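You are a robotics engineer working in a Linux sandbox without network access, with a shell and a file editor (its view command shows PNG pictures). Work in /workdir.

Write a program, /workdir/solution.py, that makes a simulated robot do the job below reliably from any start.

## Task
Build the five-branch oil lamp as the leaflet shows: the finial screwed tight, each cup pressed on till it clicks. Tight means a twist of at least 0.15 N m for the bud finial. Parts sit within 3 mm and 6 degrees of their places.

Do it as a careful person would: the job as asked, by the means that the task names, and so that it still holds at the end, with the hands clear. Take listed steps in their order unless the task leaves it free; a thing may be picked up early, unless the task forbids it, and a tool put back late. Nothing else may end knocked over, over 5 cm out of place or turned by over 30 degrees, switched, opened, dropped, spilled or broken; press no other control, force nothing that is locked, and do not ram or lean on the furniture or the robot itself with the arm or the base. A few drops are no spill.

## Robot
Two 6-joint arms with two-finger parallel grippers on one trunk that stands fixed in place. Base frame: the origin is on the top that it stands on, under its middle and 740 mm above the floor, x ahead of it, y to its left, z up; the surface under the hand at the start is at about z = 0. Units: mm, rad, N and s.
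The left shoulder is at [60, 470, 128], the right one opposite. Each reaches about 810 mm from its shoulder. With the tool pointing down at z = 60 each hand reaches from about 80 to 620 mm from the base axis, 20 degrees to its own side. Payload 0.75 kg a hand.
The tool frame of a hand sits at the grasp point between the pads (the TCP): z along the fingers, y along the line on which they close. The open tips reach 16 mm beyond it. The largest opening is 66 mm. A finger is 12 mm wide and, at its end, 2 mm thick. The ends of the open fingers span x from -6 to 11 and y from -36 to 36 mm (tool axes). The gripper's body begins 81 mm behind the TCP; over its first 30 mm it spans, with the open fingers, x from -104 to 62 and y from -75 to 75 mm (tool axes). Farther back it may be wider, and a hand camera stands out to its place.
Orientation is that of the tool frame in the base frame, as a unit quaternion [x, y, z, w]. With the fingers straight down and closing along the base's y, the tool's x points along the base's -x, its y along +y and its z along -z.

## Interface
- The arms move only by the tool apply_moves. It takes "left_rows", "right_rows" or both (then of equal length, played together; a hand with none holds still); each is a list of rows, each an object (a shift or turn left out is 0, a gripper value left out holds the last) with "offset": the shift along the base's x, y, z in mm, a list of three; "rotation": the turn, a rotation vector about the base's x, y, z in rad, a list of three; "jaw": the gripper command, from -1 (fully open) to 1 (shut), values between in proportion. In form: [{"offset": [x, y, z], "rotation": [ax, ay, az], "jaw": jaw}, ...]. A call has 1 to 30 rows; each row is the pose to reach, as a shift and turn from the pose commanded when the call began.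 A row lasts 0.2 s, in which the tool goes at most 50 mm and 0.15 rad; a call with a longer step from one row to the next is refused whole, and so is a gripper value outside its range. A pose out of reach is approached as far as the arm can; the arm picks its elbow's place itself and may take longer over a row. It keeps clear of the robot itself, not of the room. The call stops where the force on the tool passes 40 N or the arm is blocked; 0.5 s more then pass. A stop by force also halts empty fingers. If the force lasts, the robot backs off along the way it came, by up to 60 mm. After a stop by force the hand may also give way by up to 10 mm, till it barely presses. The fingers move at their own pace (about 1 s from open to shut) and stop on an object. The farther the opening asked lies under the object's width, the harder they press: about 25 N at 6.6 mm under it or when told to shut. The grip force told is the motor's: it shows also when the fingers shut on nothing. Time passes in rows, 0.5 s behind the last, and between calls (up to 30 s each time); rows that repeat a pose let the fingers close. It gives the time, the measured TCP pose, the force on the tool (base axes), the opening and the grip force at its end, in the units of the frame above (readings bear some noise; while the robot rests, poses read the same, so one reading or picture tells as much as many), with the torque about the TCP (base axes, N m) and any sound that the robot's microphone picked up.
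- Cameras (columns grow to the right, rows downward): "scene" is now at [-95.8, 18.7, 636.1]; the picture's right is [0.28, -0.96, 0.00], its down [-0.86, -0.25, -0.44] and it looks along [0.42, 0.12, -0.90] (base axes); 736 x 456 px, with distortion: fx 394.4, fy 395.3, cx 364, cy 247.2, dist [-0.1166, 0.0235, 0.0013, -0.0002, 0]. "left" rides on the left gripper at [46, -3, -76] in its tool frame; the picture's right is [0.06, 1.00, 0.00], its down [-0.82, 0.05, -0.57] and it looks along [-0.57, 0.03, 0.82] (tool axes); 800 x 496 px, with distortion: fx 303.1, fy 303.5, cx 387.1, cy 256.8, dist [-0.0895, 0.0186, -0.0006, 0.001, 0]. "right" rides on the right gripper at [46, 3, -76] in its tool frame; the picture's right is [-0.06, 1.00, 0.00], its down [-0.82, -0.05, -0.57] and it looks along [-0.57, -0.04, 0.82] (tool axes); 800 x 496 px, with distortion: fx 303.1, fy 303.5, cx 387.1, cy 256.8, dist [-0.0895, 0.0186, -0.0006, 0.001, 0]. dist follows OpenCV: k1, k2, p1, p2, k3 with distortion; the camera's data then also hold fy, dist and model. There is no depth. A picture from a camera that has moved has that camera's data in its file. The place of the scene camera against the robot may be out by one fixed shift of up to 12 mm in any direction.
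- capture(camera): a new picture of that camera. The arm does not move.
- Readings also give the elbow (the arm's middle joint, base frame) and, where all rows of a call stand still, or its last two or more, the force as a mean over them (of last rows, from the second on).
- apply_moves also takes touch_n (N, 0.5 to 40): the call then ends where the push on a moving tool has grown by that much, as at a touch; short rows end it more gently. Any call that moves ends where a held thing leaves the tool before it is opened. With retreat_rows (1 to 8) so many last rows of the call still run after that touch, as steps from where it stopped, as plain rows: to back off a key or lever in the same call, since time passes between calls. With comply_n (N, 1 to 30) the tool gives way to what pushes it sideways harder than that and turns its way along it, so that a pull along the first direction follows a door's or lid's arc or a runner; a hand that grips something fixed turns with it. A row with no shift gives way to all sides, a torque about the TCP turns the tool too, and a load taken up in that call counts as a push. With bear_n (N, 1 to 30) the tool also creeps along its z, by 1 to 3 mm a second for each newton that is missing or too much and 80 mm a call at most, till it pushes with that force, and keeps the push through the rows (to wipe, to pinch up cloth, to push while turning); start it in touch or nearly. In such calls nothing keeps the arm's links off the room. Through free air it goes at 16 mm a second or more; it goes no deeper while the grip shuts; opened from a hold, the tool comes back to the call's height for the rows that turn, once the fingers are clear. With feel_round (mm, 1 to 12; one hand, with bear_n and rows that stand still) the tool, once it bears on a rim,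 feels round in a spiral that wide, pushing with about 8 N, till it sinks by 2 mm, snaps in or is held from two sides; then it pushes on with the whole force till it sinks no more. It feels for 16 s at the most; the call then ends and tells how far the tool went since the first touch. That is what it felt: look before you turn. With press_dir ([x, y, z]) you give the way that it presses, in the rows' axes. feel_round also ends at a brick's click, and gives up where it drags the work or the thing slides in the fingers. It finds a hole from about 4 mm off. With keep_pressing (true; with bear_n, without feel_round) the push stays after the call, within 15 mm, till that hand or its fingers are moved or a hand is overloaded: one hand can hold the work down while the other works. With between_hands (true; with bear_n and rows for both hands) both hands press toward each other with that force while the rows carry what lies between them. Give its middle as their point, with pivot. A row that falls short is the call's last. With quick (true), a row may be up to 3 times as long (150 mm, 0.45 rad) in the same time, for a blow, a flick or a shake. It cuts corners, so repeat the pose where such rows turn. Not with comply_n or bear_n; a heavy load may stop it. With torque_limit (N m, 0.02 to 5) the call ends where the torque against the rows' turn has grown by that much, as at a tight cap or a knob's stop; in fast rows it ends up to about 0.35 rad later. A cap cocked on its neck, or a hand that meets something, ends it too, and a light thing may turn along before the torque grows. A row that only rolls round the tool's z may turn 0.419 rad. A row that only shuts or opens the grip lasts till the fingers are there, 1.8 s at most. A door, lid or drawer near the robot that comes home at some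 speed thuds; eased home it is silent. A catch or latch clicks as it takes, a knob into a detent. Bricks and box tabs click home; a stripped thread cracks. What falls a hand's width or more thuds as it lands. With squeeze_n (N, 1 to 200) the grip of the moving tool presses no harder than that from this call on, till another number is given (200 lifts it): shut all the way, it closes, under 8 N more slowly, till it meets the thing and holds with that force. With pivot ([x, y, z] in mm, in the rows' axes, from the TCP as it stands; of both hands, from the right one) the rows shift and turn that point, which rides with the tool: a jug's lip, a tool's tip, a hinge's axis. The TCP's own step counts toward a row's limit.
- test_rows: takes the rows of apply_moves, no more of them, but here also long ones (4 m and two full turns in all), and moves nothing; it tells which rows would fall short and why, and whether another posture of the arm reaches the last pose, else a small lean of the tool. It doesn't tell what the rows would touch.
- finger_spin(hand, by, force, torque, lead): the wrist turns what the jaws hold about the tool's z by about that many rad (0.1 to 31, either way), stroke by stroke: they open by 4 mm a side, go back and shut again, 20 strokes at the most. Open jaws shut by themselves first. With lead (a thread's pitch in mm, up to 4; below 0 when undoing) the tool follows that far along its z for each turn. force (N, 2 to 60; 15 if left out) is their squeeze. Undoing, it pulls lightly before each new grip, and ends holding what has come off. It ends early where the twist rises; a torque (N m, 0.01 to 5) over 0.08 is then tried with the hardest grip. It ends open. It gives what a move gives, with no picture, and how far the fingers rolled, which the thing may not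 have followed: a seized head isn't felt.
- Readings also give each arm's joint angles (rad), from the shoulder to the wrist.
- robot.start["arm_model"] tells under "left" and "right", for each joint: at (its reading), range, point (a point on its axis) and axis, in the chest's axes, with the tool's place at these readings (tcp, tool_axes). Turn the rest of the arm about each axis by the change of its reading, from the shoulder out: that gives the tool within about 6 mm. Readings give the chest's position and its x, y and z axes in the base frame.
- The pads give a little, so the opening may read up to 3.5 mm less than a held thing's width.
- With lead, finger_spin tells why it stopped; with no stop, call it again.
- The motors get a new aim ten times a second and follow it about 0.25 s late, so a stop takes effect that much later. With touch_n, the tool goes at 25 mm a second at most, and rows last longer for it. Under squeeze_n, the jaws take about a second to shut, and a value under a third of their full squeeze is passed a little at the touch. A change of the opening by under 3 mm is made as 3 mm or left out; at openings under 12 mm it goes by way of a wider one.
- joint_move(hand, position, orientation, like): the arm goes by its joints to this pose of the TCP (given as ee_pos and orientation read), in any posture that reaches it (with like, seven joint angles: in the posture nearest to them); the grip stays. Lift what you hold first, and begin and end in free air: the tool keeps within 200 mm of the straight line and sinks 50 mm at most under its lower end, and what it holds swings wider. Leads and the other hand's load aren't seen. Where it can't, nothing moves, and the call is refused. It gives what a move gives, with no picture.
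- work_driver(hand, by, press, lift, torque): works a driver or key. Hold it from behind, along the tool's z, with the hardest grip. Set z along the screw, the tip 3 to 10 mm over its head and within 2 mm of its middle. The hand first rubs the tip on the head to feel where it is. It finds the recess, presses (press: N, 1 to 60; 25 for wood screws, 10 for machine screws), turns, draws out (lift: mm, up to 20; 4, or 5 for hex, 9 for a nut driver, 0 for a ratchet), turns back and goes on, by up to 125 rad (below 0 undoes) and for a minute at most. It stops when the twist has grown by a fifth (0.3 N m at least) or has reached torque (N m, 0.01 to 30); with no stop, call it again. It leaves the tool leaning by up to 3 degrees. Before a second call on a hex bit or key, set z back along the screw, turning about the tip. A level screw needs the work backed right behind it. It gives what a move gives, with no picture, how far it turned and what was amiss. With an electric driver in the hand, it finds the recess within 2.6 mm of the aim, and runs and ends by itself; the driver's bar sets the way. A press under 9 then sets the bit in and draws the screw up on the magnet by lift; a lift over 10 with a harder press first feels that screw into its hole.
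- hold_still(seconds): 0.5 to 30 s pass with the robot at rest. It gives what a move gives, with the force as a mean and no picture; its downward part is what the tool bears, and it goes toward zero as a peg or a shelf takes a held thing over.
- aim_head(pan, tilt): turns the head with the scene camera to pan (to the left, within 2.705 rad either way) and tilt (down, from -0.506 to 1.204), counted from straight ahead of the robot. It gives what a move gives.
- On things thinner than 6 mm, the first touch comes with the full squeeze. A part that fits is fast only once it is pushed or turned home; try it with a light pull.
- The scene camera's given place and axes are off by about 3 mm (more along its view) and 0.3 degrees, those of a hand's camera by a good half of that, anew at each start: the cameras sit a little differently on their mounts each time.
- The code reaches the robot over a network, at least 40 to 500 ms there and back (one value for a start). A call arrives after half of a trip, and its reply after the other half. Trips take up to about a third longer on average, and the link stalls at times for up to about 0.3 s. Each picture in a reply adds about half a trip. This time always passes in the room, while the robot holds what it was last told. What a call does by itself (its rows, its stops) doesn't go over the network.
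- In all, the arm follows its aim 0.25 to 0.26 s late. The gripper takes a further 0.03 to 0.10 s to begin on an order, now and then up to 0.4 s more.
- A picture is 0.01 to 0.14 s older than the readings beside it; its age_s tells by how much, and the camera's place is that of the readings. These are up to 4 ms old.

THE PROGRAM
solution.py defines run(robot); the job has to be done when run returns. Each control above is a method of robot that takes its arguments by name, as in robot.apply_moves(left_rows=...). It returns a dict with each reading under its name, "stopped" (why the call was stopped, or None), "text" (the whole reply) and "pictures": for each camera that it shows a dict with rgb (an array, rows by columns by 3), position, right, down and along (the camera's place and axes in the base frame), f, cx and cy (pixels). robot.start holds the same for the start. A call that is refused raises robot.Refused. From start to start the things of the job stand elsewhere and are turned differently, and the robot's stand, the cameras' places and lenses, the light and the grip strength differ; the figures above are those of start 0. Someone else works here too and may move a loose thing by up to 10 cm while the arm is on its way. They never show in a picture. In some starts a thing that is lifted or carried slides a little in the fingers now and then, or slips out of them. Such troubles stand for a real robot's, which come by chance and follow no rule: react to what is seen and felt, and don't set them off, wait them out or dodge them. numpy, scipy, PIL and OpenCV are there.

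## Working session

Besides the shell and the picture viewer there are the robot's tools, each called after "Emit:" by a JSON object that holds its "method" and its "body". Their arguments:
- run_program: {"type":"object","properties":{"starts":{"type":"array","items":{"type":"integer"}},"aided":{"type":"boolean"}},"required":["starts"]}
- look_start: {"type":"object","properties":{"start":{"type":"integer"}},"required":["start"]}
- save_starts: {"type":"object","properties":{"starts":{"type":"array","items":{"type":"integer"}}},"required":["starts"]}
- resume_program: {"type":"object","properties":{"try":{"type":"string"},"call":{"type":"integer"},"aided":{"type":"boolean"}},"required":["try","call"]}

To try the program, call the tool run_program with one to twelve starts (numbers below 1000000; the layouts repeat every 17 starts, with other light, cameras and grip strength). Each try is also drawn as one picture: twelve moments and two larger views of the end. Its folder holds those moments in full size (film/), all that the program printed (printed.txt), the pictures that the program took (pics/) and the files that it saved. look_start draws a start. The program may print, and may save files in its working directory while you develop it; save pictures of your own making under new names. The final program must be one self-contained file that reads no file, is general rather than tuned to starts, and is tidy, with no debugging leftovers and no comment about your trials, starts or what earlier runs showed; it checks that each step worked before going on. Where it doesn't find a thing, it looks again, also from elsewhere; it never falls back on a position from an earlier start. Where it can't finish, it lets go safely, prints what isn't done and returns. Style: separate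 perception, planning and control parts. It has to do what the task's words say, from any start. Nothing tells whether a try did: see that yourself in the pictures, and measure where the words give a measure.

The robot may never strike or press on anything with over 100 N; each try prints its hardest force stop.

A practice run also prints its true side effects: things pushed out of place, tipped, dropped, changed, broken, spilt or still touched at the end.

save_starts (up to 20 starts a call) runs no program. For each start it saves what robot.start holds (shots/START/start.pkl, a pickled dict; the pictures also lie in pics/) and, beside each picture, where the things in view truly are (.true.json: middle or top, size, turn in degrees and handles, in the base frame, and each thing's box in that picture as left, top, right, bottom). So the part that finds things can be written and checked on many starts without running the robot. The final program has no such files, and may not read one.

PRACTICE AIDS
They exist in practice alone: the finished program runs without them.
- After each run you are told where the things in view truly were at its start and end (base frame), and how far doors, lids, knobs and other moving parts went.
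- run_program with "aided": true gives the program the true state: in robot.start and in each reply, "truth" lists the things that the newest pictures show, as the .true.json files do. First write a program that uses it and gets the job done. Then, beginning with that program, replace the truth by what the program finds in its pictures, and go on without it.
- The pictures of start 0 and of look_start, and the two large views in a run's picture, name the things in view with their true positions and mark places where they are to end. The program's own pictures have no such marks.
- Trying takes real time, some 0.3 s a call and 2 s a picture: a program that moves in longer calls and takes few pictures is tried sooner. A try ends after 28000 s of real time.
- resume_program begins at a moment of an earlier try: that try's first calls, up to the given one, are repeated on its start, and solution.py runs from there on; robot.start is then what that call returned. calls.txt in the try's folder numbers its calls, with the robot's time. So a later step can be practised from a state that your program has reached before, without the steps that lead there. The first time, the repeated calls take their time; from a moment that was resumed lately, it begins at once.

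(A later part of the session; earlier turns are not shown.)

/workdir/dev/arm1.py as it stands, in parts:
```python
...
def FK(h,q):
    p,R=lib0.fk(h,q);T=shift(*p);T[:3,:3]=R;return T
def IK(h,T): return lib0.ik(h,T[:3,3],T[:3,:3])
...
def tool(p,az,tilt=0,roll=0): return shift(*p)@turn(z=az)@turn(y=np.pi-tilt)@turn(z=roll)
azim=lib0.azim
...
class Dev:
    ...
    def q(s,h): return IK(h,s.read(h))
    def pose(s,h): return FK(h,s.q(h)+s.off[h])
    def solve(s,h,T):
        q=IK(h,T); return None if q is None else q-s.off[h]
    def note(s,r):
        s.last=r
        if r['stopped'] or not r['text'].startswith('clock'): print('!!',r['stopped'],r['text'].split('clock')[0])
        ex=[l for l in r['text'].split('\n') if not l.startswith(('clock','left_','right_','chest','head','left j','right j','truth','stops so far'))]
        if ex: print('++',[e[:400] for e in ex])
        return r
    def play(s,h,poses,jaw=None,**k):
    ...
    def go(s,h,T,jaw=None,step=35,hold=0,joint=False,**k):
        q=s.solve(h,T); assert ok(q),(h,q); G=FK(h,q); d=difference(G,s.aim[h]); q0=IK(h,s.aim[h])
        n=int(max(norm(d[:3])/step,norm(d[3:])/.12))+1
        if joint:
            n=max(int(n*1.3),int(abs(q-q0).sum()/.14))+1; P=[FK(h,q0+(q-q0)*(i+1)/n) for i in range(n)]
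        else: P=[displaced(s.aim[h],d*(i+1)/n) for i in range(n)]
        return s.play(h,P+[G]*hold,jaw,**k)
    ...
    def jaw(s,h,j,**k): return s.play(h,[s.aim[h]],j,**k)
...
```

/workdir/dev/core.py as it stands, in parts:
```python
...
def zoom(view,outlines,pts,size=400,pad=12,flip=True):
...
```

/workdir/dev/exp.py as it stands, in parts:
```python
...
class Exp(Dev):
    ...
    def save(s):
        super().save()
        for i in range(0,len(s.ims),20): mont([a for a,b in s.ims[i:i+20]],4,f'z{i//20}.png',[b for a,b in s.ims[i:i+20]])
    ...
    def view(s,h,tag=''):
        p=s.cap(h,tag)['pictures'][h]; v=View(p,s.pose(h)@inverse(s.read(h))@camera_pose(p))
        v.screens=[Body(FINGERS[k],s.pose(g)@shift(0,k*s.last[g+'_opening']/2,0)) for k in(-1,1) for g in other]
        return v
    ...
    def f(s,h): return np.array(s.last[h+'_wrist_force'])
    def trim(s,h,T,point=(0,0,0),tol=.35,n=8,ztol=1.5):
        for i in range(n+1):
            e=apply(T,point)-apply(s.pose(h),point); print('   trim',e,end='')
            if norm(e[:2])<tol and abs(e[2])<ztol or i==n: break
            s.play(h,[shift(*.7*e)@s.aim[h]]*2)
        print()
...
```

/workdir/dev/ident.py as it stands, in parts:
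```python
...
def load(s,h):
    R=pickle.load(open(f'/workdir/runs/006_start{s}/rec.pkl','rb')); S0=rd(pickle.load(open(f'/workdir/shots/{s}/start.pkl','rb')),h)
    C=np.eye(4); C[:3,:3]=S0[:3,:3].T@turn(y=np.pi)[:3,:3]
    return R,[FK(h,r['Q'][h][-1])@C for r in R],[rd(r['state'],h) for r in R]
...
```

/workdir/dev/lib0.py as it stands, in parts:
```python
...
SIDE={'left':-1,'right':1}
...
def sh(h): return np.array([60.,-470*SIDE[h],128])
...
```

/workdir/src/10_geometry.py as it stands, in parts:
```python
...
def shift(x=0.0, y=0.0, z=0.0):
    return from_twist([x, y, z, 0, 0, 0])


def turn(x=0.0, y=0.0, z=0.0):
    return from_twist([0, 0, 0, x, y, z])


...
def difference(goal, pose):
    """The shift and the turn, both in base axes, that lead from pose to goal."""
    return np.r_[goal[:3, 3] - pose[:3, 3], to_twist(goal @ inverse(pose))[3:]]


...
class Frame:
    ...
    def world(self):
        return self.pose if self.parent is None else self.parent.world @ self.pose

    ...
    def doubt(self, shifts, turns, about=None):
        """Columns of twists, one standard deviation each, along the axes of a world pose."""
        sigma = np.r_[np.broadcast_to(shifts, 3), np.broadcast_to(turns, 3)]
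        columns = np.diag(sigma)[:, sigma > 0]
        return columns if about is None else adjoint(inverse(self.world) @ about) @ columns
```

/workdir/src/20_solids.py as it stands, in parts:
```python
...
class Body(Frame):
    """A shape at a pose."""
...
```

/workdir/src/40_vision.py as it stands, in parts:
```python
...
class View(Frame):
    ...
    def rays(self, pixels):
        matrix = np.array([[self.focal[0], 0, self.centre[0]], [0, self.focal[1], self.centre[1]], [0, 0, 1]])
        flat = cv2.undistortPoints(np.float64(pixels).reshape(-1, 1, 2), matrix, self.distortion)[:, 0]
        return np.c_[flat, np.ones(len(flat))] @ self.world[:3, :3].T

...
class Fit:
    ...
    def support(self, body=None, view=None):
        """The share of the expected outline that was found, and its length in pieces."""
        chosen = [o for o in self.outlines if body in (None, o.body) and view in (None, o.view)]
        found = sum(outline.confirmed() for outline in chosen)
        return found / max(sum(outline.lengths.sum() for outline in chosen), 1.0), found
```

View /workdir/tmp/a.png

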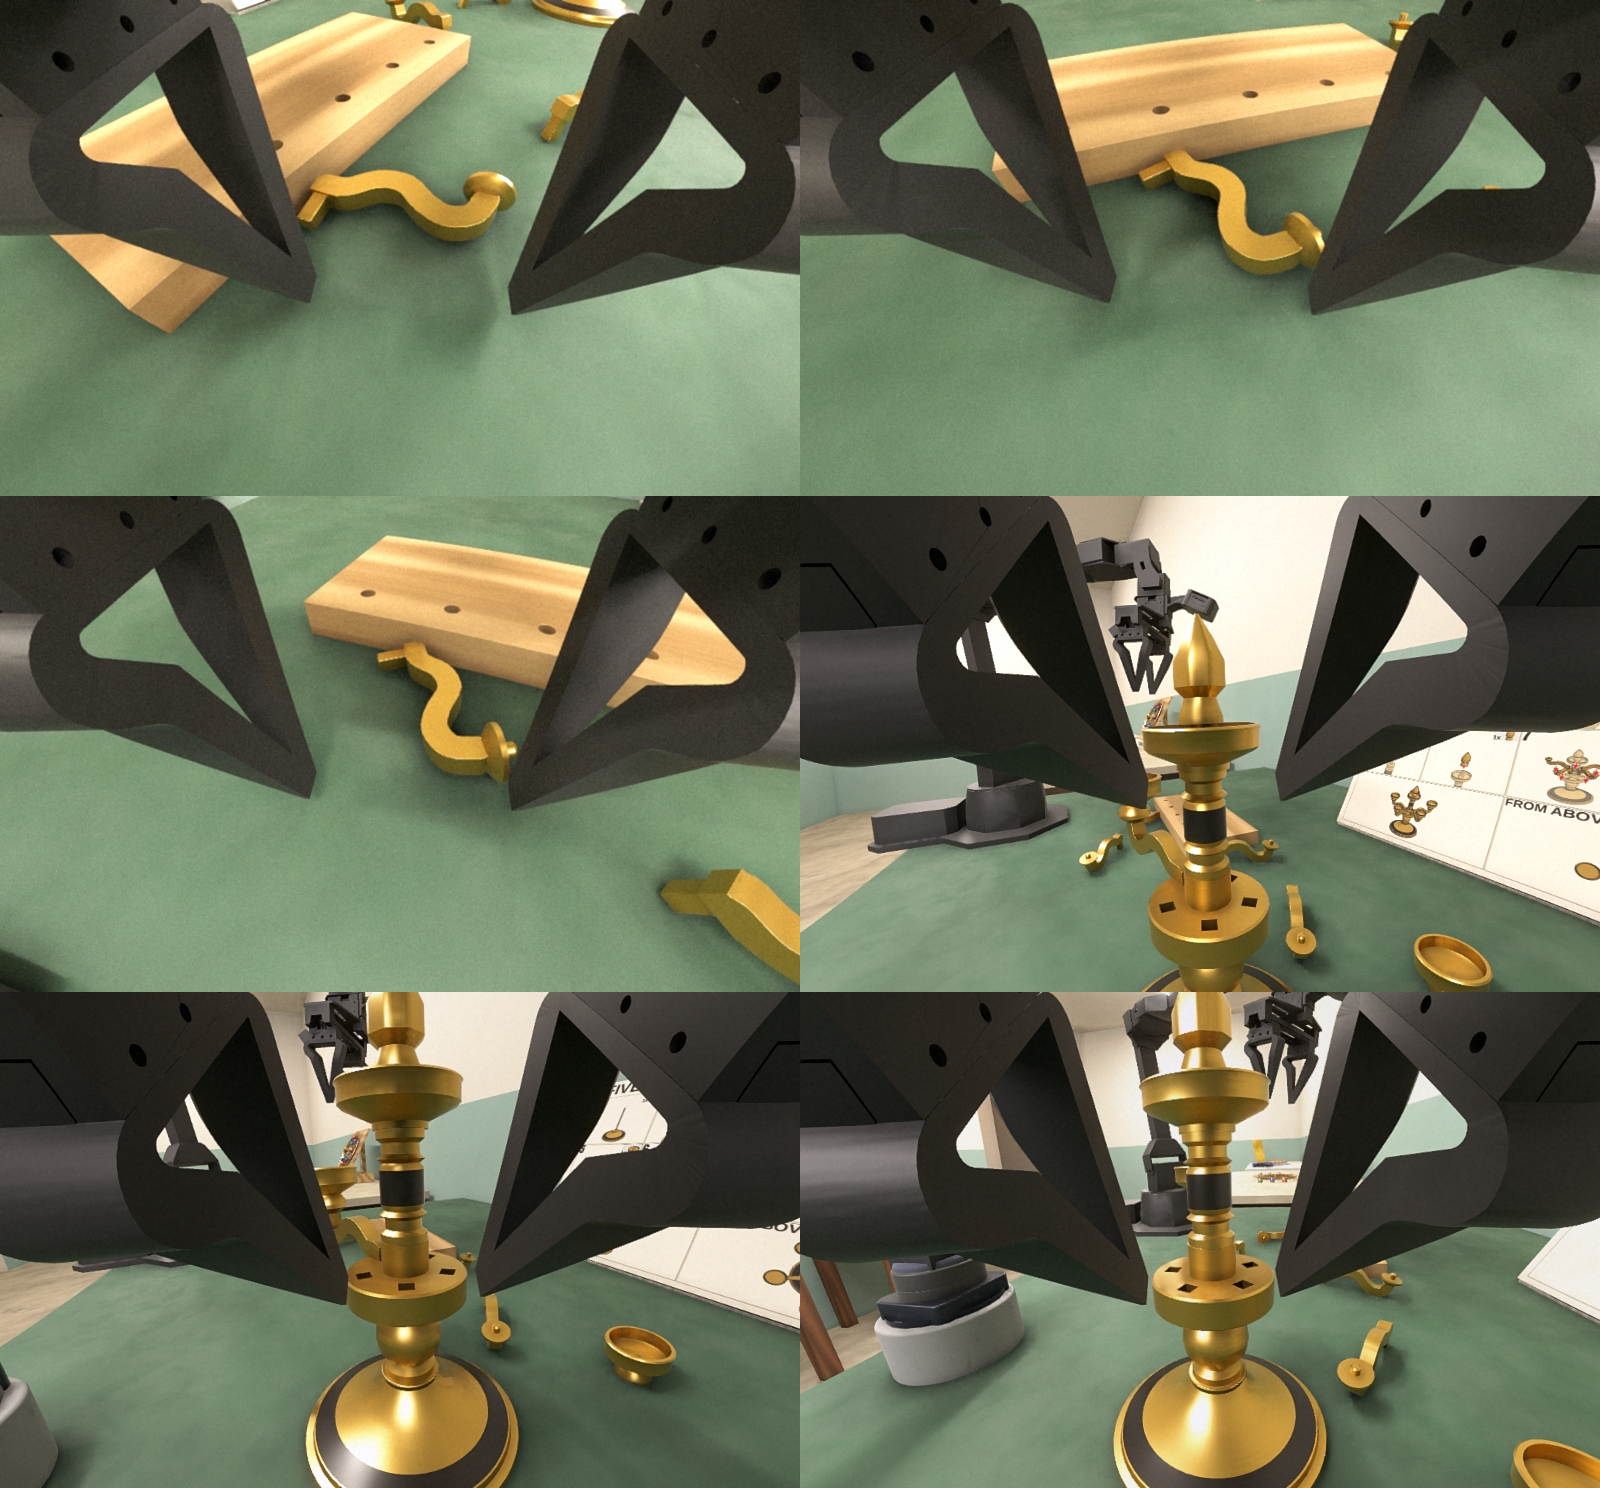

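```bash
cd /workdir; cat runs/013_start6/solution.py | tail -32; cut -c1-250 runs/013_start6/printed.txt | sed 's/np.float64//g' | tail -42; sed -n '300,350p' runs/013_start6/calls.txt | tr '\n' ';'
```

```text
import sys; sys.path.insert(0,'/workdir/dev')
from exp import *
def run(robot):
    d=Exp(robot)
    try: main(d)
    finally: d.save()
def main(d):
    h='right'; z=226
    def say(tag): d.view('right','spun'); print(tag,d.last['clock'],d.pose(h)[:3,3],'q5',d.q(h)[5].round(3),'aim',IK(h,d.aim[h])[5].round(3),'tq',d.last['right_wrist_torque'],d.f(h),d.last['right_opening'],[(t['yaw'],t['foot_top_z'][0]) for t in d.truth if t['centre'][2]>50])
    def roll(a,step=.4,**k):
        n=int(abs(a)/step)+1; A=d.aim[h]; return d.play(h,[A@turn(z=a*(i+1)/n) for i in range(n)],**k)
    for i in range(9):
        d.jaw(h,-.3); roll(-2.7-d.q(h)[5])
        G=tool([241.7,-54.2,z],azim(h,[242,-54]),0,-2.7); d.go(h,G,hold=2); d.trim(h,G,tol=1,n=3); z-=.8
        d.jaw(h,1); say('shut'); r=roll(5.4,torque_limit=.2); say('rolled')
        if r['stopped']: break
    for i in range(6):
        roll(.02); say('more')
        if abs(d.last['right_wrist_torque'][2])>.3: break
    d.jaw(h,-.3); say('open'); d.by(h,dz=35); d.park(h)
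   trim [-4.73 -0.56  8.17]   trim [-0.17 -0.08  6.03]   trim [ 0.15 -0.1   0.24]
shut 537.5 [241.25 -54.41 227.23] q5 -2.676 aim -2.694 tq [0.03, 0.06, 0.02] [ 0.6  2.4 -1.4] 25.2 [(112.0, 0.0), (96.0, 40.0), (-123.0, 84.0), (-122.0, 115.0), (40.0, 167.0), (92.0, 194.0)]
rolled 541.7 [244.01 -56.1  228.18] q5 2.697 aim 2.706 tq [-0.22, 0.29, 0.0] [6.  7.7 5.4] 25.2 [(108.0, 0.0), (92.0, 41.0), (-127.0, 84.0), (-126.0, 116.0), (35.0, 167.0), (139.0, 194.0)]
   trim [-3.13 -2.07  8.48]   trim [-2.17  0.73  3.95]   trim [-0.98  0.92  2.13]   trim [-0.36  0.2  -1.38]
shut 554.0 [245.26 -55.8  226.74] q5 -2.68 aim -2.691 tq [0.22, 0.02, -0.02] [ 4.   3.1 -0.8] 24.9 [(108.0, 0.0), (92.0, 40.0), (-127.0, 84.0), (-126.0, 115.0), (35.0, 167.0), (144.0, 193.0)]
rolled 558.2 [240.92 -54.79 227.37] q5 2.704 aim 2.709 tq [-0.11, 0.28, 0.02] [3.8 8.4 3. ] 25.2 [(105.0, 0.0), (89.0, 40.0), (-130.0, 84.0), (-129.0, 115.0), (32.0, 167.0), (-167.0, 193.0)]
   trim [-3.16 -0.47  4.77]   trim [-1.89  0.63  4.63]   trim [0.2  0.41 0.53]
shut 569.1 [244.79 -55.81 224.13] q5 -2.678 aim -2.694 tq [-0.03, 0.03, 0.02] [3.3 1.1 0.9] 24.1 [(105.0, 0.0), (89.0, 40.0), (-130.0, 84.0), (-129.0, 115.0), (32.0, 167.0), (-161.0, 193.0)]
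rolled 573.7 [239.92 -52.7  223.71] q5 2.704 aim 2.706 tq [-0.15, 0.35, 0.01] [ 4.1 10.5  6.2] 23.5 [(105.0, 0.0), (88.0, 40.0), (-131.0, 84.0), (-130.0, 115.0), (31.0, 167.0), (-112.0, 192.0)]
   trim [-2.25 -1.97  8.86]   trim [-1.19  0.34  6.24]   trim [-0.98  1.12 -0.77]   trim [-0.98  0.91 -1.57]
shut 585.9 [244.28 -56.11 225.5 ] q5 -2.68 aim -2.694 tq [0.14, 0.04, 0.0] [ 0.4 -2.1 -2.9] 24.4 [(105.0, 0.0), (88.0, 40.0), (-131.0, 84.0), (-130.0, 115.0), (31.0, 167.0), (-111.0, 192.0)]
rolled 590.1 [239.62 -53.39 225.53] q5 2.702 aim 2.706 tq [-0.23, 0.21, 0.04] [ 2.9 10.   5. ] 23.8 [(103.0, 0.0), (87.0, 40.0), (-132.0, 84.0), (-131.0, 115.0), (30.0, 167.0), (-60.0, 191.0)]
   trim [-2.86 -0.75  7.08]   trim [-2.17  0.54  3.66]   trim [-1.17  0.63  0.56]   trim [-0.17  0.13 -0.04]
shut 602.2 [245.07 -55.51 223.11] q5 -2.679 aim -2.692 tq [0.21, 0.07, 0.03] [3.7 0.6 0.2] 23.0 [(103.0, 0.0), (87.0, 40.0), (-132.0, 84.0), (-131.0, 115.0), (30.0, 167.0), (-52.0, 191.0)]
rolled 606.4 [239.63 -52.4  222.32] q5 2.705 aim 2.708 tq [-0.16, 0.33, 0.05] [ 3.3  7.6 -0.2] 22.7 [(104.0, 0.0), (87.0, 40.0), (-132.0, 84.0), (-131.0, 115.0), (30.0, 167.0), (-2.0, 190.0)]
   trim [-3.36 -0.65  8.56]   trim [-2.48  0.65  5.25]   trim [-1.08  0.93  1.32]   trim [-0.37 -0.09 -1.56]
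shut 618.5 [245.77 -56.01 224.15] q5 -2.679 aim -2.69 tq [0.26, 0.13, 0.05] [ 1.2 -2.1 -4.1] 23.2 [(104.0, 0.0), (87.0, 40.0), (-132.0, 84.0), (-131.0, 115.0), (30.0, 167.0), (2.0, 190.0)]
rolled 623.1 [239.72 -52.58 223.08] q5 2.705 aim 2.71 tq [-0.22, 0.26, 0.05] [ 6.3 14.4  5.1] 22.7 [(104.0, 0.0), (87.0, 40.0), (-132.0, 84.0), (-131.0, 115.0), (30.0, 167.0), (52.0, 189.0)]
   trim [-3.1   0.46  9.35]   trim [-2.8   1.25  5.02]   trim [-0.48 -0.69 -2.35]   trim [-0.38 -0.8  -2.65]
shut 635.3 [245.89 -56.   223.85] q5 -2.68 aim -2.691 tq [0.15, 0.07, 0.0] [3.1 0.2 0. ] 23.2 [(104.0, 0.0), (87.0, 40.0), (-132.0, 84.0), (-131.0, 115.0), (30.0, 167.0), (57.0, 189.0)]
!! stopped in row 9 (right hand): the held thing left the tool; the commanded pose is now the measured one 
++ ['stopped in row 9 (right hand): the held thing left the tool; the commanded pose is now the measured one']
rolled 640.4 [229.51 -53.3  229.79] q5 0.572 aim 0.572 tq [0.21, -0.09, -0.04] [-1.6  1.6  3.7] 0.0 [(50.0, 0.0), (34.0, 41.0), (175.0, 84.0), (176.0, 116.0), (-23.0, 167.0), (-87.0, 190.0)]
more 642.0 [229.02 -53.9  230.11] q5 0.581 aim 0.592 tq [0.16, -0.13, 0.0] [-3.4 -5.   0.3] 0.0 [(50.0, 0.0), (34.0, 40.0), (175.0, 84.0), (176.0, 115.0), (-23.0, 167.0), (-87.0, 189.0)]
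more 643.5 [228.22 -54.4  229.82] q5 0.603 aim 0.612 tq [0.21, -0.05, 0.02] [-4.9 -8.3 -1.5] 0.0 [(50.0, 0.0), (34.0, 40.0), (175.0, 84.0), (176.0, 115.0), (-23.0, 167.0), (-87.0, 189.0)]
more 645.2 [228.23 -54.2  229.99] q5 0.622 aim 0.632 tq [-0.28, 0.1, 0.02] [ 1.2  5.7 10.8] 0.0 [(50.0, 0.0), (34.0, 40.0), (175.0, 84.0), (176.0, 115.0), (-23.0, 167.0), (-87.0, 189.0)]
more 646.8 [227.64 -54.91 229.91] q5 0.641 aim 0.652 tq [0.13, -0.13, 0.0] [-4.7 -6.7 -1.4] 0.0 [(50.0, 0.0), (34.0, 40.0), (175.0, 84.0), (176.0, 115.0), (-23.0, 167.0), (-87.0, 189.0)]
more 648.4 [227.54 -54.8  230.02] q5 0.666 aim 0.672 tq [0.09, 0.06, 0.0] [-6.6 -9.2 -3. ] 0.0 [(50.0, 0.0), (34.0, 40.0), (175.0, 84.0), (176.0, 115.0), (-23.0, 167.0), (-87.0, 189.0)]
more 649.9 [227.73 -54.29 231.51] q5 0.686 aim 0.692 tq [0.21, -0.03, -0.02] [ -6.7 -12.7  -6. ] 0.0 [(50.0, 0.0), (34.0, 40.0), (175.0, 84.0), (176.0, 115.0), (-23.0, 167.0), (-87.0, 189.0)]
open 652.1 [230.31 -53.08 231.91] q5 0.69 aim 0.692 tq [-0.22, 0.11, 0.01] [2.2 5.3 4.2] 43.1 [(50.0, 0.0), (34.0, 40.0), (175.0, 84.0), (176.0, 115.0), (-23.0, 167.0), (-87.0, 189.0)]
300 565.1 s apply_moves;301 566.4 s apply_moves;302 567.6 s apply_moves;303 569.1 s apply_moves;304 569.5 s capture;305 573.7 s apply_moves;306 574.0 s capture;307 575.5 s apply_moves;308 579.1 s apply_moves;309 580.6 s apply_moves;310 581.9 s apply_moves;311 583.1 s apply_moves;312 584.4 s apply_moves;313 585.9 s apply_moves;314 586.2 s capture;315 590.1 s apply_moves;316 590.4 s capture;317 591.9 s apply_moves;318 595.5 s apply_moves;319 597.0 s apply_moves;320 598.3 s apply_moves;321 599.5 s apply_moves;322 600.7 s apply_moves;323 602.2 s apply_moves;324 602.5 s capture;325 606.4 s apply_moves;326 606.7 s capture;327 608.2 s apply_moves;328 611.8 s apply_moves;329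 613.3 s apply_moves;330 614.5 s apply_moves;331 615.8 s apply_moves;332 617.0 s apply_moves;333 618.5 s apply_moves;334 618.8 s capture;335 623.1 s apply_moves;336 623.5 s capture;337 624.9 s apply_moves;338 628.5 s apply_moves;339 630.0 s apply_moves;340 631.3 s apply_moves;341 632.6 s apply_moves;342 633.8 s apply_moves;343 635.3 s apply_moves;344 635.6 s capture;345 640.4 s apply_moves;346 640.7 s capture;347 642.0 s apply_moves;348 642.3 s capture;349 643.5 s apply_moves;350 643.9 s capture;
```

```bash
cd /workdir; cat > solution.py <<'E'
import sys; sys.path.insert(0,'/workdir/dev')
from exp import *
def run(robot):
    d=Exp(robot)
    try: main(d)
    finally: d.save()
def main(d):
    h='right'
    def say(tag,pic=True):
        if pic: d.view('right','spun')
        print(tag,d.pose(h)[:3,3],'q5',d.q(h)[5].round(3),'lag',(IK(h,d.aim[h])[5]-d.q(h)[5]).round(3),'tq',d.last['right_wrist_torque'],d.f(h),d.last['right_opening'],d.last['right_gripper_force'],[(t['yaw'],t['centre']) for t in d.truth if t['name'] in('lamp foot','bud finial')] if pic else '')
    def roll(a,step=.4,**k):
        n=int(abs(a)/step)+1; A=d.aim[h]; return d.play(h,[A@turn(z=a*(i+1)/n) for i in range(n)],**k)
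    d.jaw(h,-1); C=[]
    foot=Body(FOOT,shift(242,-58)); B=[foot]+[Body(x,shift(z=z),foot) for x,z in((BULB,40),(BANDED,115),(BOWL,167),(FINIAL,189))]
    for q5 in(1.57,0,-1.57,-2.9):
        roll(q5-d.q(h)[5]); v=d.view(h); f=Fit([v],B,[(foot,foot.doubt(3,.005)),(B[-1],foot.doubt(0,[0,0,.3]))]).solve(); print(q5,f.support(),B[-1].world[:3,3]); C.append(B[-1].world[:3,3]); d.ims.append((zoom(v,f.outlines,B[-1].points,pad=70),'f'))
    c=np.mean(C,0); G=tool(c+[0,0,27],azim(h,c),0,-2.7); d.go(h,G,hold=2,step=4); d.trim(h,G,tol=.5,n=6)
    d.jaw(h,1); say('shut'); roll(1.2); say('pre')
    for i in range(22):
        roll(.08); say('more',i%2==1)
        if abs(d.last['right_wrist_torque'][2])>.45: break
    say('end'); d.jaw(h,-1); say('open')
E
```

```text
(no output)
```

Emit:
{"method": "resume_program", "body": {"try": "013_start6", "call": 338, "aided": true}}

```text
start 6: the program ran to its end; ended at 663 s after 32 calls; force stops 0; side effects: none; picture: runs/019_start6/film.png
truly, at the start (base frame, mm): lamp foot middle [200.0, -12.0, 100.0], turned 55.0 degrees; bulb stem middle [503.0, 254.0, 22.0], turned 129.0 degrees; five-hole hub middle [491.0, 103.0, 16.0], turned -92.0 degrees; banded stem middle [317.0, -132.0, 26.0], turned -136.0 degrees; top bowl middle [353.0, -202.0, 11.0], turned 13.0 degrees; scroll branch middle [374.0, 145.0, 14.0], turned -28.0 degrees; scroll branch middle [164.0, 133.0, 14.0], turned 141.0 degrees; scroll branch middle [280.0, 355.0, 8.0], turned -176.0 degrees; scroll branch middle [343.0, 8.0, 14.0], turned -124.0 degrees; scroll branch middle [209.0, 234.0, 14.0], turned -129.0 degrees; bud finial middle [186.0, -161.0, 26.0], turned 12.0 degrees; wick cup middle [395.0, -87.0, 13.0],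 turned 165.0 degrees; wick cup middle [389.0, -320.0, 13.0], turned -147.0 degrees; wick cup middle [448.0, -14.0, 13.0], turned 81.0 degrees; wick cup middle [229.0, -322.0, 13.0], turned 139.0 degrees; wick cup middle [470.0, -365.0, 13.0], turned -177.0 degrees
truly, at the end (base frame, mm): lamp foot middle [238.0, -62.0, 100.0], turned 91.0 degrees; bulb stem middle [238.0, -62.0, 62.0], turned 74.0 degrees; five-hole hub middle [238.0, -62.0, 99.0], turned -144.0 degrees; banded stem middle [238.0, -62.0, 141.0], turned -144.0 degrees; top bowl middle [238.0, -62.0, 178.0], turned 17.0 degrees; scroll branch middle [374.0, 145.0, 14.0], turned -28.0 degrees; scroll branch middle [164.0, 133.0, 14.0], turned 141.0 degrees; scroll branch middle [280.0, 355.0, 8.0], turned -176.0 degrees; scroll branch middle [343.0, 8.0, 14.0], turned -124.0 degrees; scroll branch middle [209.0, 234.0, 14.0], turned -129.0 degrees; bud finial middle [238.0, -62.0, 215.0], turned -59.0 degrees; wick cup middle [395.0, -87.0, 13.0], turned 165.0 degrees; wick cup middle [389.0, -320.0, 13.0], turned -147.0 degrees; wick cup middle [448.0, -14.0, 13.0], turned 81.0 degrees; wick cup middle [229.0, -322.0, 13.0], turned 139.0 degrees; wick cup middle [470.0, -365.0, 13.0], turned -177.0 degrees
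1.57 (np.float64(0.7788130196591039), np.float64(742.247414780121)) [238.68 -59.7  190.42]
0 (np.float64(0.8145508774534437), np.float64(690.7479203859767)) [239.49 -61.44 189.98]
-1.57 (np.float64(0.8163752001196575), np.float64(749.2060421029948)) [241.19 -60.82 189.85]
-2.9 (np.float64(0.7796920976747573), np.float64(803.8900715855123)) [240.79 -59.32 189.83]
   trim [ 0.39  0.3  -0.49]
shut [240.26 -60.61 217.56] q5 -2.713 lag 0.01 tq [-0.49, -0.21, 0.0] [ 4.4 11.6  1.7] 24.9 33.0 [(104.0, [241.0, -60.0, 100.0]), (52.0, [241.0, -61.0, 215.0])]
pre [240.04 -63.49 217.32] q5 -1.522 lag 0.019 tq [0.28, -0.11, 0.16] [ -4.5 -12.1 -12.5] 24.9 33.4 [(101.0, [240.0, -63.0, 100.0]), (-15.0, [240.0, -63.0, 215.0])]
more [239.75 -64.41 217.42] q5 -1.437 lag 0.015 tq [0.54, -0.11, 0.21] [ -4.9 -12.8 -14.3] 24.9 33.0 
more [239.75 -64.41 217.42] q5 -1.362 lag 0.02 tq [0.18, 0.13, 0.28] [-0.6 -6.1 -5.1] 24.9 33.1 [(100.0, [240.0, -64.0, 100.0]), (-24.0, [240.0, -64.0, 215.0])]
more [239.75 -64.39 217.46] q5 -1.282 lag 0.02 tq [0.19, 0.15, 0.33] [ -3.  -11.1  -9.7] 24.9 33.4 
more [238.65 -64.38 217.71] q5 -1.191 lag 0.008 tq [0.33, 0.01, 0.27] [ -4.8 -14.9 -13. ] 24.9 33.0 [(98.0, [239.0, -64.0, 100.0]), (-34.0, [239.0, -64.0, 215.0])]
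more [237.72 -63.29 217.54] q5 -1.124 lag 0.022 tq [0.33, -0.24, 0.32] [ -6.5 -12.8 -13.1] 24.9 32.5 
more [237.62 -63.3  217.53] q5 -1.051 lag 0.029 tq [0.23, 0.0, 0.39] [ -5.  -11.  -11.1] 24.9 33.5 [(96.0, [238.0, -62.0, 100.0]), (-41.0, [238.0, -62.0, 215.0])]
more [237.79 -62.9  217.53] q5 -0.967 lag 0.024 tq [0.45, -0.14, 0.3] [ -7.4 -14.4 -14.2] 24.9 32.7 
more [237.69 -62.89 217.64] q5 -0.899 lag 0.037 tq [0.12, -0.01, 0.41] [-1.1 -2.6 -1.7] 24.9 33.0 [(93.0, [238.0, -62.0, 100.0]), (-50.0, [238.0, -62.0, 215.0])]
more [237.69 -63.4  217.64] q5 -0.81 lag 0.027 tq [0.38, -0.01, 0.39] [ -4.6 -12.2 -10.5] 24.9 32.6 
more [237.6  -63.4  217.75] q5 -0.736 lag 0.034 tq [0.1, -0.01, 0.5] [-3.5 -8.4 -6.6] 24.9 33.0 [(91.0, [238.0, -62.0, 100.0]), (-58.0, [238.0, -62.0, 215.0])]
end [237.6  -63.4  217.75] q5 -0.736 lag 0.034 tq [0.1, -0.01, 0.5] [-3.5 -8.4 -6.6] 24.9 33.0 [(91.0, [238.0, -62.0, 100.0]), (-58.0, [238.0, -62.0, 215.0])]
open [237.87 -62.09 219.91] q5 -0.701 lag -0.001 tq [0.0, 0.03, -0.01] [-1.5 -3.4 -4.4] 66.1 0.1 [(91.0, [238.0, -62.0, 100.0]), (-59.0, [238.0, -62.0, 215.0])]
```

```bash
cd /workdir; cat runs/006_start6/solution.py; cat dev/ident3.py; cat runs/009_start6/solution.py | tail -25; cut -c1-200 runs/009_start6/printed.txt | head -50
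```

```text
import sys; sys.path.insert(0,'/workdir/dev')
from arm1 import *
def run(robot):
    d=Dev(robot); rec=[]
    try: main(d,rec)
    finally: d.save(); pickle.dump(rec,open('rec.pkl','wb'))
def main(d,rec):
    P=[330,-130,230]; d.go('right',tool(P,azim('right',P)),joint=True)
    P=[330,100,200]; d.go('left',tool(P,azim('left',P),.9),joint=True)
    H=('left','right'); q={h:IK(h,d.aim[h]) for h in H}; q0={h:q[h].copy() for h in H}; rng=np.random.default_rng(0)
    def note(kind,Q): rec.append(dict(kind=kind,Q=Q,real=time.time(),state={k:v for k,v in d.last.items() if k not in('pictures','text','truth')}))
    def hold(t): d.note(d.r.hold_still(seconds=t)); note(('hold',t),{h:[q[h].copy()] for h in H})
    note(('start',0),{h:[q[h].copy()] for h in H})
    for t in (.5,1,2,4,8,16): hold(t)
    for i in range(70):
        n=rng.choice([1,1,2,4]); kw={};Q={}
        for h in H:
            amp=rng.choice([.002,.006,.015,.04],6); new=q[h]+rng.normal(size=6)*amp-.15*(q[h]-q0[h]); Q[h]=[q[h]+(new-q[h])*(k+1)/n for k in range(n)]
            kw[h+'_rows']=[dict(offset=list(e[:3]),rotation=list(e[3:])) for e in [difference(FK(h,x),d.aim[h]) for x in Q[h]]]
        try: d.note(d.r.apply_moves(**kw))
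        except d.r.Refused as e: print(e); continue
        for h in H: q[h]=Q[h][-1]; d.aim[h]=FK(h,q[h])
        note(('move',n),Q)
        if i%3==0: hold(.5)
        if i%6==0: hold(3)
    hold(20)
    print(d.last['text'])
    r=d.cap('left'); print({k:v for k,v in r['pictures']['left'].items() if k!='rgb'})
from ident import *
def jac(h,q): T=FK(h,q); return np.array([difference(FK(h,q+1e-5*e),T)/1e-5 for e in np.eye(6)]).T*np.array([1e-3]*3+[1]*3)[:,None]
def tau(st,h): return jac(h,IK(h,rd(st,h))).T@np.r_[st[h+'_wrist_force'],st[h+'_wrist_torque']]
if __name__=='__main__':
  ims=[]
  for h in('right','left'):
    I=[np.full((380,500,3),255,np.uint8) for j in range(6)]
    for s,c in zip((6,3,11),[(255,0,0),(0,0,255),(0,150,0)]):
        R,A,T=load(s,h); qa=np.array([r['Q'][h][-1] for r in R]); q=np.array([IK(h,t) for t in T]); t=np.array([tau(r['state'],h) for r in R]); e=(qa-q)*1000
        out=[]
        for j in range(6):
            p=np.polyfit(t[:,j],e[:,j],1); out.append(f'{p[0]:6.1f} {p[1]:6.1f} r{np.std(e[:,j]-np.polyval(p,t[:,j])):.1f}/{e[:,j].std():.1f} t{t[:,j].min():.2f}..{t[:,j].max():.2f}|')
            for a,b in zip(t[:,j]/[2,6,5,1,1,.2][j],(e[:,j]-e[:,j].mean())/30): cv2.circle(I[j],(int(250+a*250),int(190-b*190)),2,c,-1)
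        print(h[0],s,*out)
    ims+=I
  for im in ims: im[190]=180; im[:,250]=180; im[0]=0; im[:,0]=0
  mont(ims,3,'/workdir/tmp/a.png')
import sys; sys.path.insert(0,'/workdir/dev')
from exp import *
def run(robot):
    d=Exp(robot)
    try: main(d)
    finally: d.save()
def main(d):
    foot=Body(FOOT,shift(242,-54)); d.by('right',dz=60); d.park('left'); d.park('right'); h='right'
    def G(h,z,tilt): return lambda b:tool(apply(b.world,[0,0,z]),azim(h,b.middle),tilt)@shift(-2.5,0,-10)
    B=[foot]+[Body(x,shift(z=z)@turn(z=np.radians(-123)),foot) for x,z in((BULB,40),(HUB,84),(BANDED,115))]
    b=d.pick(h,'bowl',[353,-202,0],G(h,15,0)); d.stack(h,b,foot,0,25,B); b.pose=shift(z=167)
    c=d.pick(h,'finial',[186,-161,0],G(h,22,0)); d.stack(h,c,foot,0,0,B+[b])
    for i in range(3):
        r=d.note(d.r.finger_spin(hand=h,by=12,force=15,torque=.2,lead=1)); print(r['text'][:900]); d.view('left','spun'); d.view('right','spun'); print([t for t in d.truth if t['centre'][2]>50])
        if 'twist' in r['text'] or 'tight' in r['text']: break
Traceback (most recent call last):
  File "solution.py", line 5, in run
    try: main(d)
         ~~~~^^^
  File "solution.py", line 11, in main
    b=d.pick(h,'bowl',[353,-202,0],G(h,15,0)); d.stack(h,b,foot,0,25,B); b.pose=shift(z=167)
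  File "/workdir/dev/exp.py", line 35, in pick
    s.go(h,shift(z=pre)@G(b),joint=True); s.go(h,shift(z=6)@G(b),step=15,hold=2); v=s.view(h,'at'); c=s.find(n,b.middle)
                                                                                                      ~~~~~~^^^^^^^^^^^^
  File "/workdir/dev/exp.py", line 20, in find
    def find(s,n,near): return min([b for b in truth_bodies(s.truth,S) if b.shape is S[n]],key=lambda b:norm(b.middle[:2]-near[:2]))
                                               ~~~~~~~~~~~~^^^^^^^^^^^
  File "/workdir/dev/arm1.py", line 16, in truth_bodies
    n=NAME[t['name']]
      ~~~~^^^^^^^^^^^
KeyError: 'branch board'
```

```bash
cd /workdir; cat > solution.py <<'E'
import sys; sys.path.insert(0,'/workdir/dev')
from arm1 import *
def run(robot):
    d=Dev(robot); rec=[]
    try: main(d,rec)
    finally: pickle.dump(rec,open('rec.pkl','wb'))
def main(d,rec):
    H=('left','right'); q={h:IK(h,d.aim[h]) for h in H}
    def play(kind,Q):
        kw={h+'_rows':[dict(offset=list(e[:3]),rotation=list(e[3:])) for e in [difference(FK(h,x),d.aim[h]) for x in Q[h]]] for h in H}
        d.note(d.r.apply_moves(**kw))
        for h in H: q[h]=Q[h][-1]; d.aim[h]=FK(h,q[h])
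        rec.append(dict(kind=kind,aim={h:q[h] for h in H},q={h:d.q(h) for h in H},state={k:v for k,v in d.last.items() if k not in('pictures','text','truth')}))
    def to(kind,G,hold=0,step=.075):
        n=int(max(abs(G[h]-q[h]).sum() for h in H)/step)+1
        P={h:[q[h]+(G[h]-q[h])*min(1,(i+1)/n) for i in range(n+hold)] for h in H}
        for i in range(0,n+hold,30): play(kind if i+30>=n+hold else 'way',{h:P[h][i:i+30] for h in H})
    for r,z,tilt in ((300,290,0),(400,290,0),(480,240,0),(540,120,.5),(400,100,.5),(260,100,0)):
        a=.95
        G={h:IK(h,tool(lib0.sh(h)*[1,1,0]+[r*np.cos(a),r*np.sin(a)*lib0.SIDE[h],z],a*lib0.SIDE[h],tilt)) for h in H}
        if z<250:
            for h in H: G[h][0]=-.5
            to('way',{h:np.r_[-.5,q[h][1:]] for h in H})
        to(('at',r,z,tilt),G)
        for name,s in (('+',[1,1,1,1,1,1]),('-',[-1,-1,-1,-1,-1,-1]),('+-',[1,1,-1,1,1,1]),('-+',[-1,-1,1,-1,-1,-1])):
            s=np.array(s)*[.02,.06,.03,.02,.02,.02]
            play(name,{h:[G[h]-s*k for k in (.5,1,1,1,.75,.5,.25,0)] for h in H})
        s=np.array([.008,.035,.018,.008,.008,0])
        play('dither',{h:[G[h]+s*k for k in np.repeat([1,-.85,.72,-.62,.55,-.48,.42,-.35,.25,0],2)] for h in H})
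        if z>200:
            for k in (-2.4,-1.2,0,1.2,2.4,1.2,0,-1.2,-2.4,0):
                to(('roll',k),{h:G[h]+[0,0,0,0,0,k] for h in H},step=.4)
E
cat > dev/ident5.py <<'E'
from arm1 import *
for run in sys.argv[1:]:
    print(run)
    for r in pickle.load(open(f'/workdir/runs/{run}/rec.pkl','rb')):
        if r['kind']=='way': continue
        print(f"{str(r['kind']):22s}",*[' '.join(f'{x:6.1f}' for x in (r['aim'][h]-r['q'][h])*1000)+' |'+' '.join(f'{x:5.1f}' for x in r['state'][h+'_wrist_force'])+' ||' for h in('left','right')])
E
```

```text
(no output)
```

Emit:
{"method": "run_program", "body": {"starts": [6,0], "aided": true}}

```text
start 6: the program crashed; ended at 127 s after 56 calls; force stops 2, the hardest at 40 N; side effects: none; picture: runs/020_start6/film.png
truly, at the start (base frame, mm): lamp foot middle [200.0, -12.0, 100.0], turned 55.0 degrees; bulb stem middle [503.0, 254.0, 22.0], turned 129.0 degrees; five-hole hub middle [491.0, 103.0, 16.0], turned -92.0 degrees; banded stem middle [317.0, -132.0, 26.0], turned -136.0 degrees; top bowl middle [353.0, -202.0, 11.0], turned 13.0 degrees; scroll branch middle [374.0, 145.0, 14.0], turned -28.0 degrees; scroll branch middle [164.0, 133.0, 14.0], turned 141.0 degrees; scroll branch middle [280.0, 355.0, 8.0], turned -176.0 degrees; scroll branch middle [343.0, 8.0, 14.0], turned -124.0 degrees; scroll branch middle [209.0, 234.0, 14.0], turned -129.0 degrees; bud finial middle [186.0, -161.0, 26.0], turned 12.0 degrees; wick cup middle [395.0, -87.0, 13.0], turned 165.0 degrees; wick cup middle [389.0, -320.0, 13.0], turned -147.0 degrees; wick cup middle [448.0, -14.0, 13.0], turned 81.0 degrees; wick cup middle [229.0, -322.0, 13.0], turned 139.0 degrees; wick cup middle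 [470.0, -365.0, 13.0], turned -177.0 degrees
truly, at the end (base frame, mm): lamp foot middle [200.0, -12.0, 100.0], turned 55.0 degrees; bulb stem middle [503.0, 254.0, 22.0], turned 129.0 degrees; five-hole hub middle [491.0, 103.0, 16.0], turned -92.0 degrees; banded stem middle [317.0, -132.0, 26.0], turned -136.0 degrees; top bowl middle [353.0, -202.0, 11.0], turned 13.0 degrees; scroll branch middle [374.0, 145.0, 14.0], turned -28.0 degrees; scroll branch middle [164.0, 133.0, 14.0], turned 141.0 degrees; scroll branch middle [280.0, 355.0, 8.0], turned -176.0 degrees; scroll branch middle [343.0, 8.0, 14.0], turned -124.0 degrees; scroll branch middle [209.0, 234.0, 14.0], turned -129.0 degrees; bud finial middle [186.0, -161.0, 26.0], turned 12.0 degrees; wick cup middle [395.0, -87.0, 13.0], turned 165.0 degrees; wick cup middle [389.0, -320.0, 13.0], turned -147.0 degrees; wick cup middle [448.0, -14.0, 13.0], turned 81.0 degrees; wick cup middle [229.0, -322.0, 13.0], turned 139.0 degrees; wick cup middle [470.0, -365.0, 13.0], turned -177.0 degrees
!! stopped in row 3 (right hand): the force on the tool passed its limit at 40 N (the readings are from after the stop); the commanded pose is now the measured one 
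++ ['stopped in row 3 (right hand): the force on the tool passed its limit at 40 N (the readings are from after the stop); the commanded pose is now the measured one']
!! stopped in row 3 (right hand): the force on the tool passed its limit at 40 N (the readings are from after the stop); the commanded pose is now the measured one 
++ ['stopped in row 3 (right hand): the force on the tool passed its limit at 40 N (the readings are from after the stop); the commanded pose is now the measured one']
Traceback (most recent call last):
  File "solution.py", line 5, in run
    try: main(d,rec)
         ~~~~^^^^^^^
  File "solution.py", line 29, in main
    play('dither',{h:[G[h]+s*k for k in np.repeat([1,-.85,.72,-.62,.55,-.48,.42,-.35,.25,0],2)] for h in H})
    ~~~~^^^^^^^^^^^^^^^^^^^^^^^^^^^^^^^^^^^^^^^^^^^^^^^^^^^^^^^^^^^^^^^^^^^^^^^^^^^^^^^^^^^^^^^^^^^^^^^^^^^^
  File "solution.py", line 11, in play
    d.note(d.r.apply_moves(**kw))
           ~~~~~~~~~~~~~~~^^^^^^
Refused: row 3 steps farther than a row can; nothing moved

start 0: the program crashed; ended at 115 s after 57 calls; force stops 2, the hardest at 40 N; side effects: none; picture: runs/020_start0/film.png
truly, at the start (base frame, mm): lamp foot middle [287.0, -30.0, 100.0], turned -93.0 degrees; bulb stem middle [203.0, 330.0, 22.0], turned -90.0 degrees; five-hole hub middle [394.0, 115.0, 16.0], turned -73.0 degrees; banded stem middle [106.0, -297.0, 26.0], turned -85.0 degrees; top bowl middle [342.0, -176.0, 11.0], turned -34.0 degrees; scroll branch middle [257.0, 140.0, 14.0], turned -173.0 degrees; scroll branch middle [404.0, 241.0, 14.0], turned -80.0 degrees; scroll branch middle [162.0, -110.0, 14.0], turned -97.0 degrees; scroll branch middle [249.0, 521.0, 14.0], turned -104.0 degrees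; scroll branch middle [158.0, 133.0, 14.0], turned 159.0 degrees; bud finial middle [307.0, 70.0, 26.0], turned -68.0 degrees; wick cup middle [410.0, -33.0, 13.0], turned 110.0 degrees; wick cup middle [477.0, -286.0, 13.0], turned 50.0 degrees; wick cup middle [483.0, -374.0, 13.0], turned -47.0 degrees; wick cup middle [259.0, -301.0, 13.0], turned 100.0 degrees; wick cup middle [222.0, -173.0, 13.0], turned 32.0 degrees
truly, at the end (base frame, mm): lamp foot middle [287.0, -30.0, 100.0], turned -93.0 degrees; bulb stem middle [203.0, 330.0, 22.0], turned -90.0 degrees; five-hole hub middle [394.0, 115.0, 16.0], turned -73.0 degrees; banded stem middle [106.0, -297.0, 26.0], turned -85.0 degrees; top bowl middle [342.0, -176.0, 11.0], turned -34.0 degrees; scroll branch middle [257.0, 140.0, 14.0], turned -173.0 degrees; scroll branch middle [404.0, 241.0, 14.0], turned -80.0 degrees; scroll branch middle [162.0, -110.0, 14.0], turned -97.0 degrees; scroll branch middle [249.0, 521.0, 14.0], turned -104.0 degrees; scroll branch middle [158.0, 133.0, 14.0], turned 159.0 degrees; bud finial middle [307.0, 70.0, 26.0], turned -68.0 degrees; wick cup middle [410.0, -33.0, 13.0], turned 110.0 degrees; wick cup middle [477.0, -286.0, 13.0], turned 50.0 degrees; wick cup middle [483.0, -374.0, 13.0], turned -47.0 degrees; wick cup middle [259.0, -301.0, 13.0], turned 100.0 degrees; wick cup middle [222.0, -173.0, 13.0], turned 32.0 degrees
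!! stopped in row 3 (right hand): the force on the tool passed its limit at 40 N (the readings are from after the stop); the commanded pose is now the measured one 
++ ['stopped in row 3 (right hand): the force on the tool passed its limit at 40 N (the readings are from after the stop); the commanded pose is now the measured one']
!! stopped in row 3 (right hand): the force on the tool passed its limit at 40 N (the readings are from after the stop); the commanded pose is now the measured one 
++ ['stopped in row 3 (right hand): the force on the tool passed its limit at 40 N (the readings are from after the stop); the commanded pose is now the measured one']
Traceback (most recent call last):
  File "solution.py", line 5, in run
    try: main(d,rec)
         ~~~~^^^^^^^
  File "solution.py", line 29, in main
    play('dither',{h:[G[h]+s*k for k in np.repeat([1,-.85,.72,-.62,.55,-.48,.42,-.35,.25,0],2)] for h in H})
    ~~~~^^^^^^^^^^^^^^^^^^^^^^^^^^^^^^^^^^^^^^^^^^^^^^^^^^^^^^^^^^^^^^^^^^^^^^^^^^^^^^^^^^^^^^^^^^^^^^^^^^^^
  File "solution.py", line 11, in play
    d.note(d.r.apply_moves(**kw))
           ~~~~~~~~~~~~~~~^^^^^^
Refused: row 3 steps farther than a row can; nothing moved
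```

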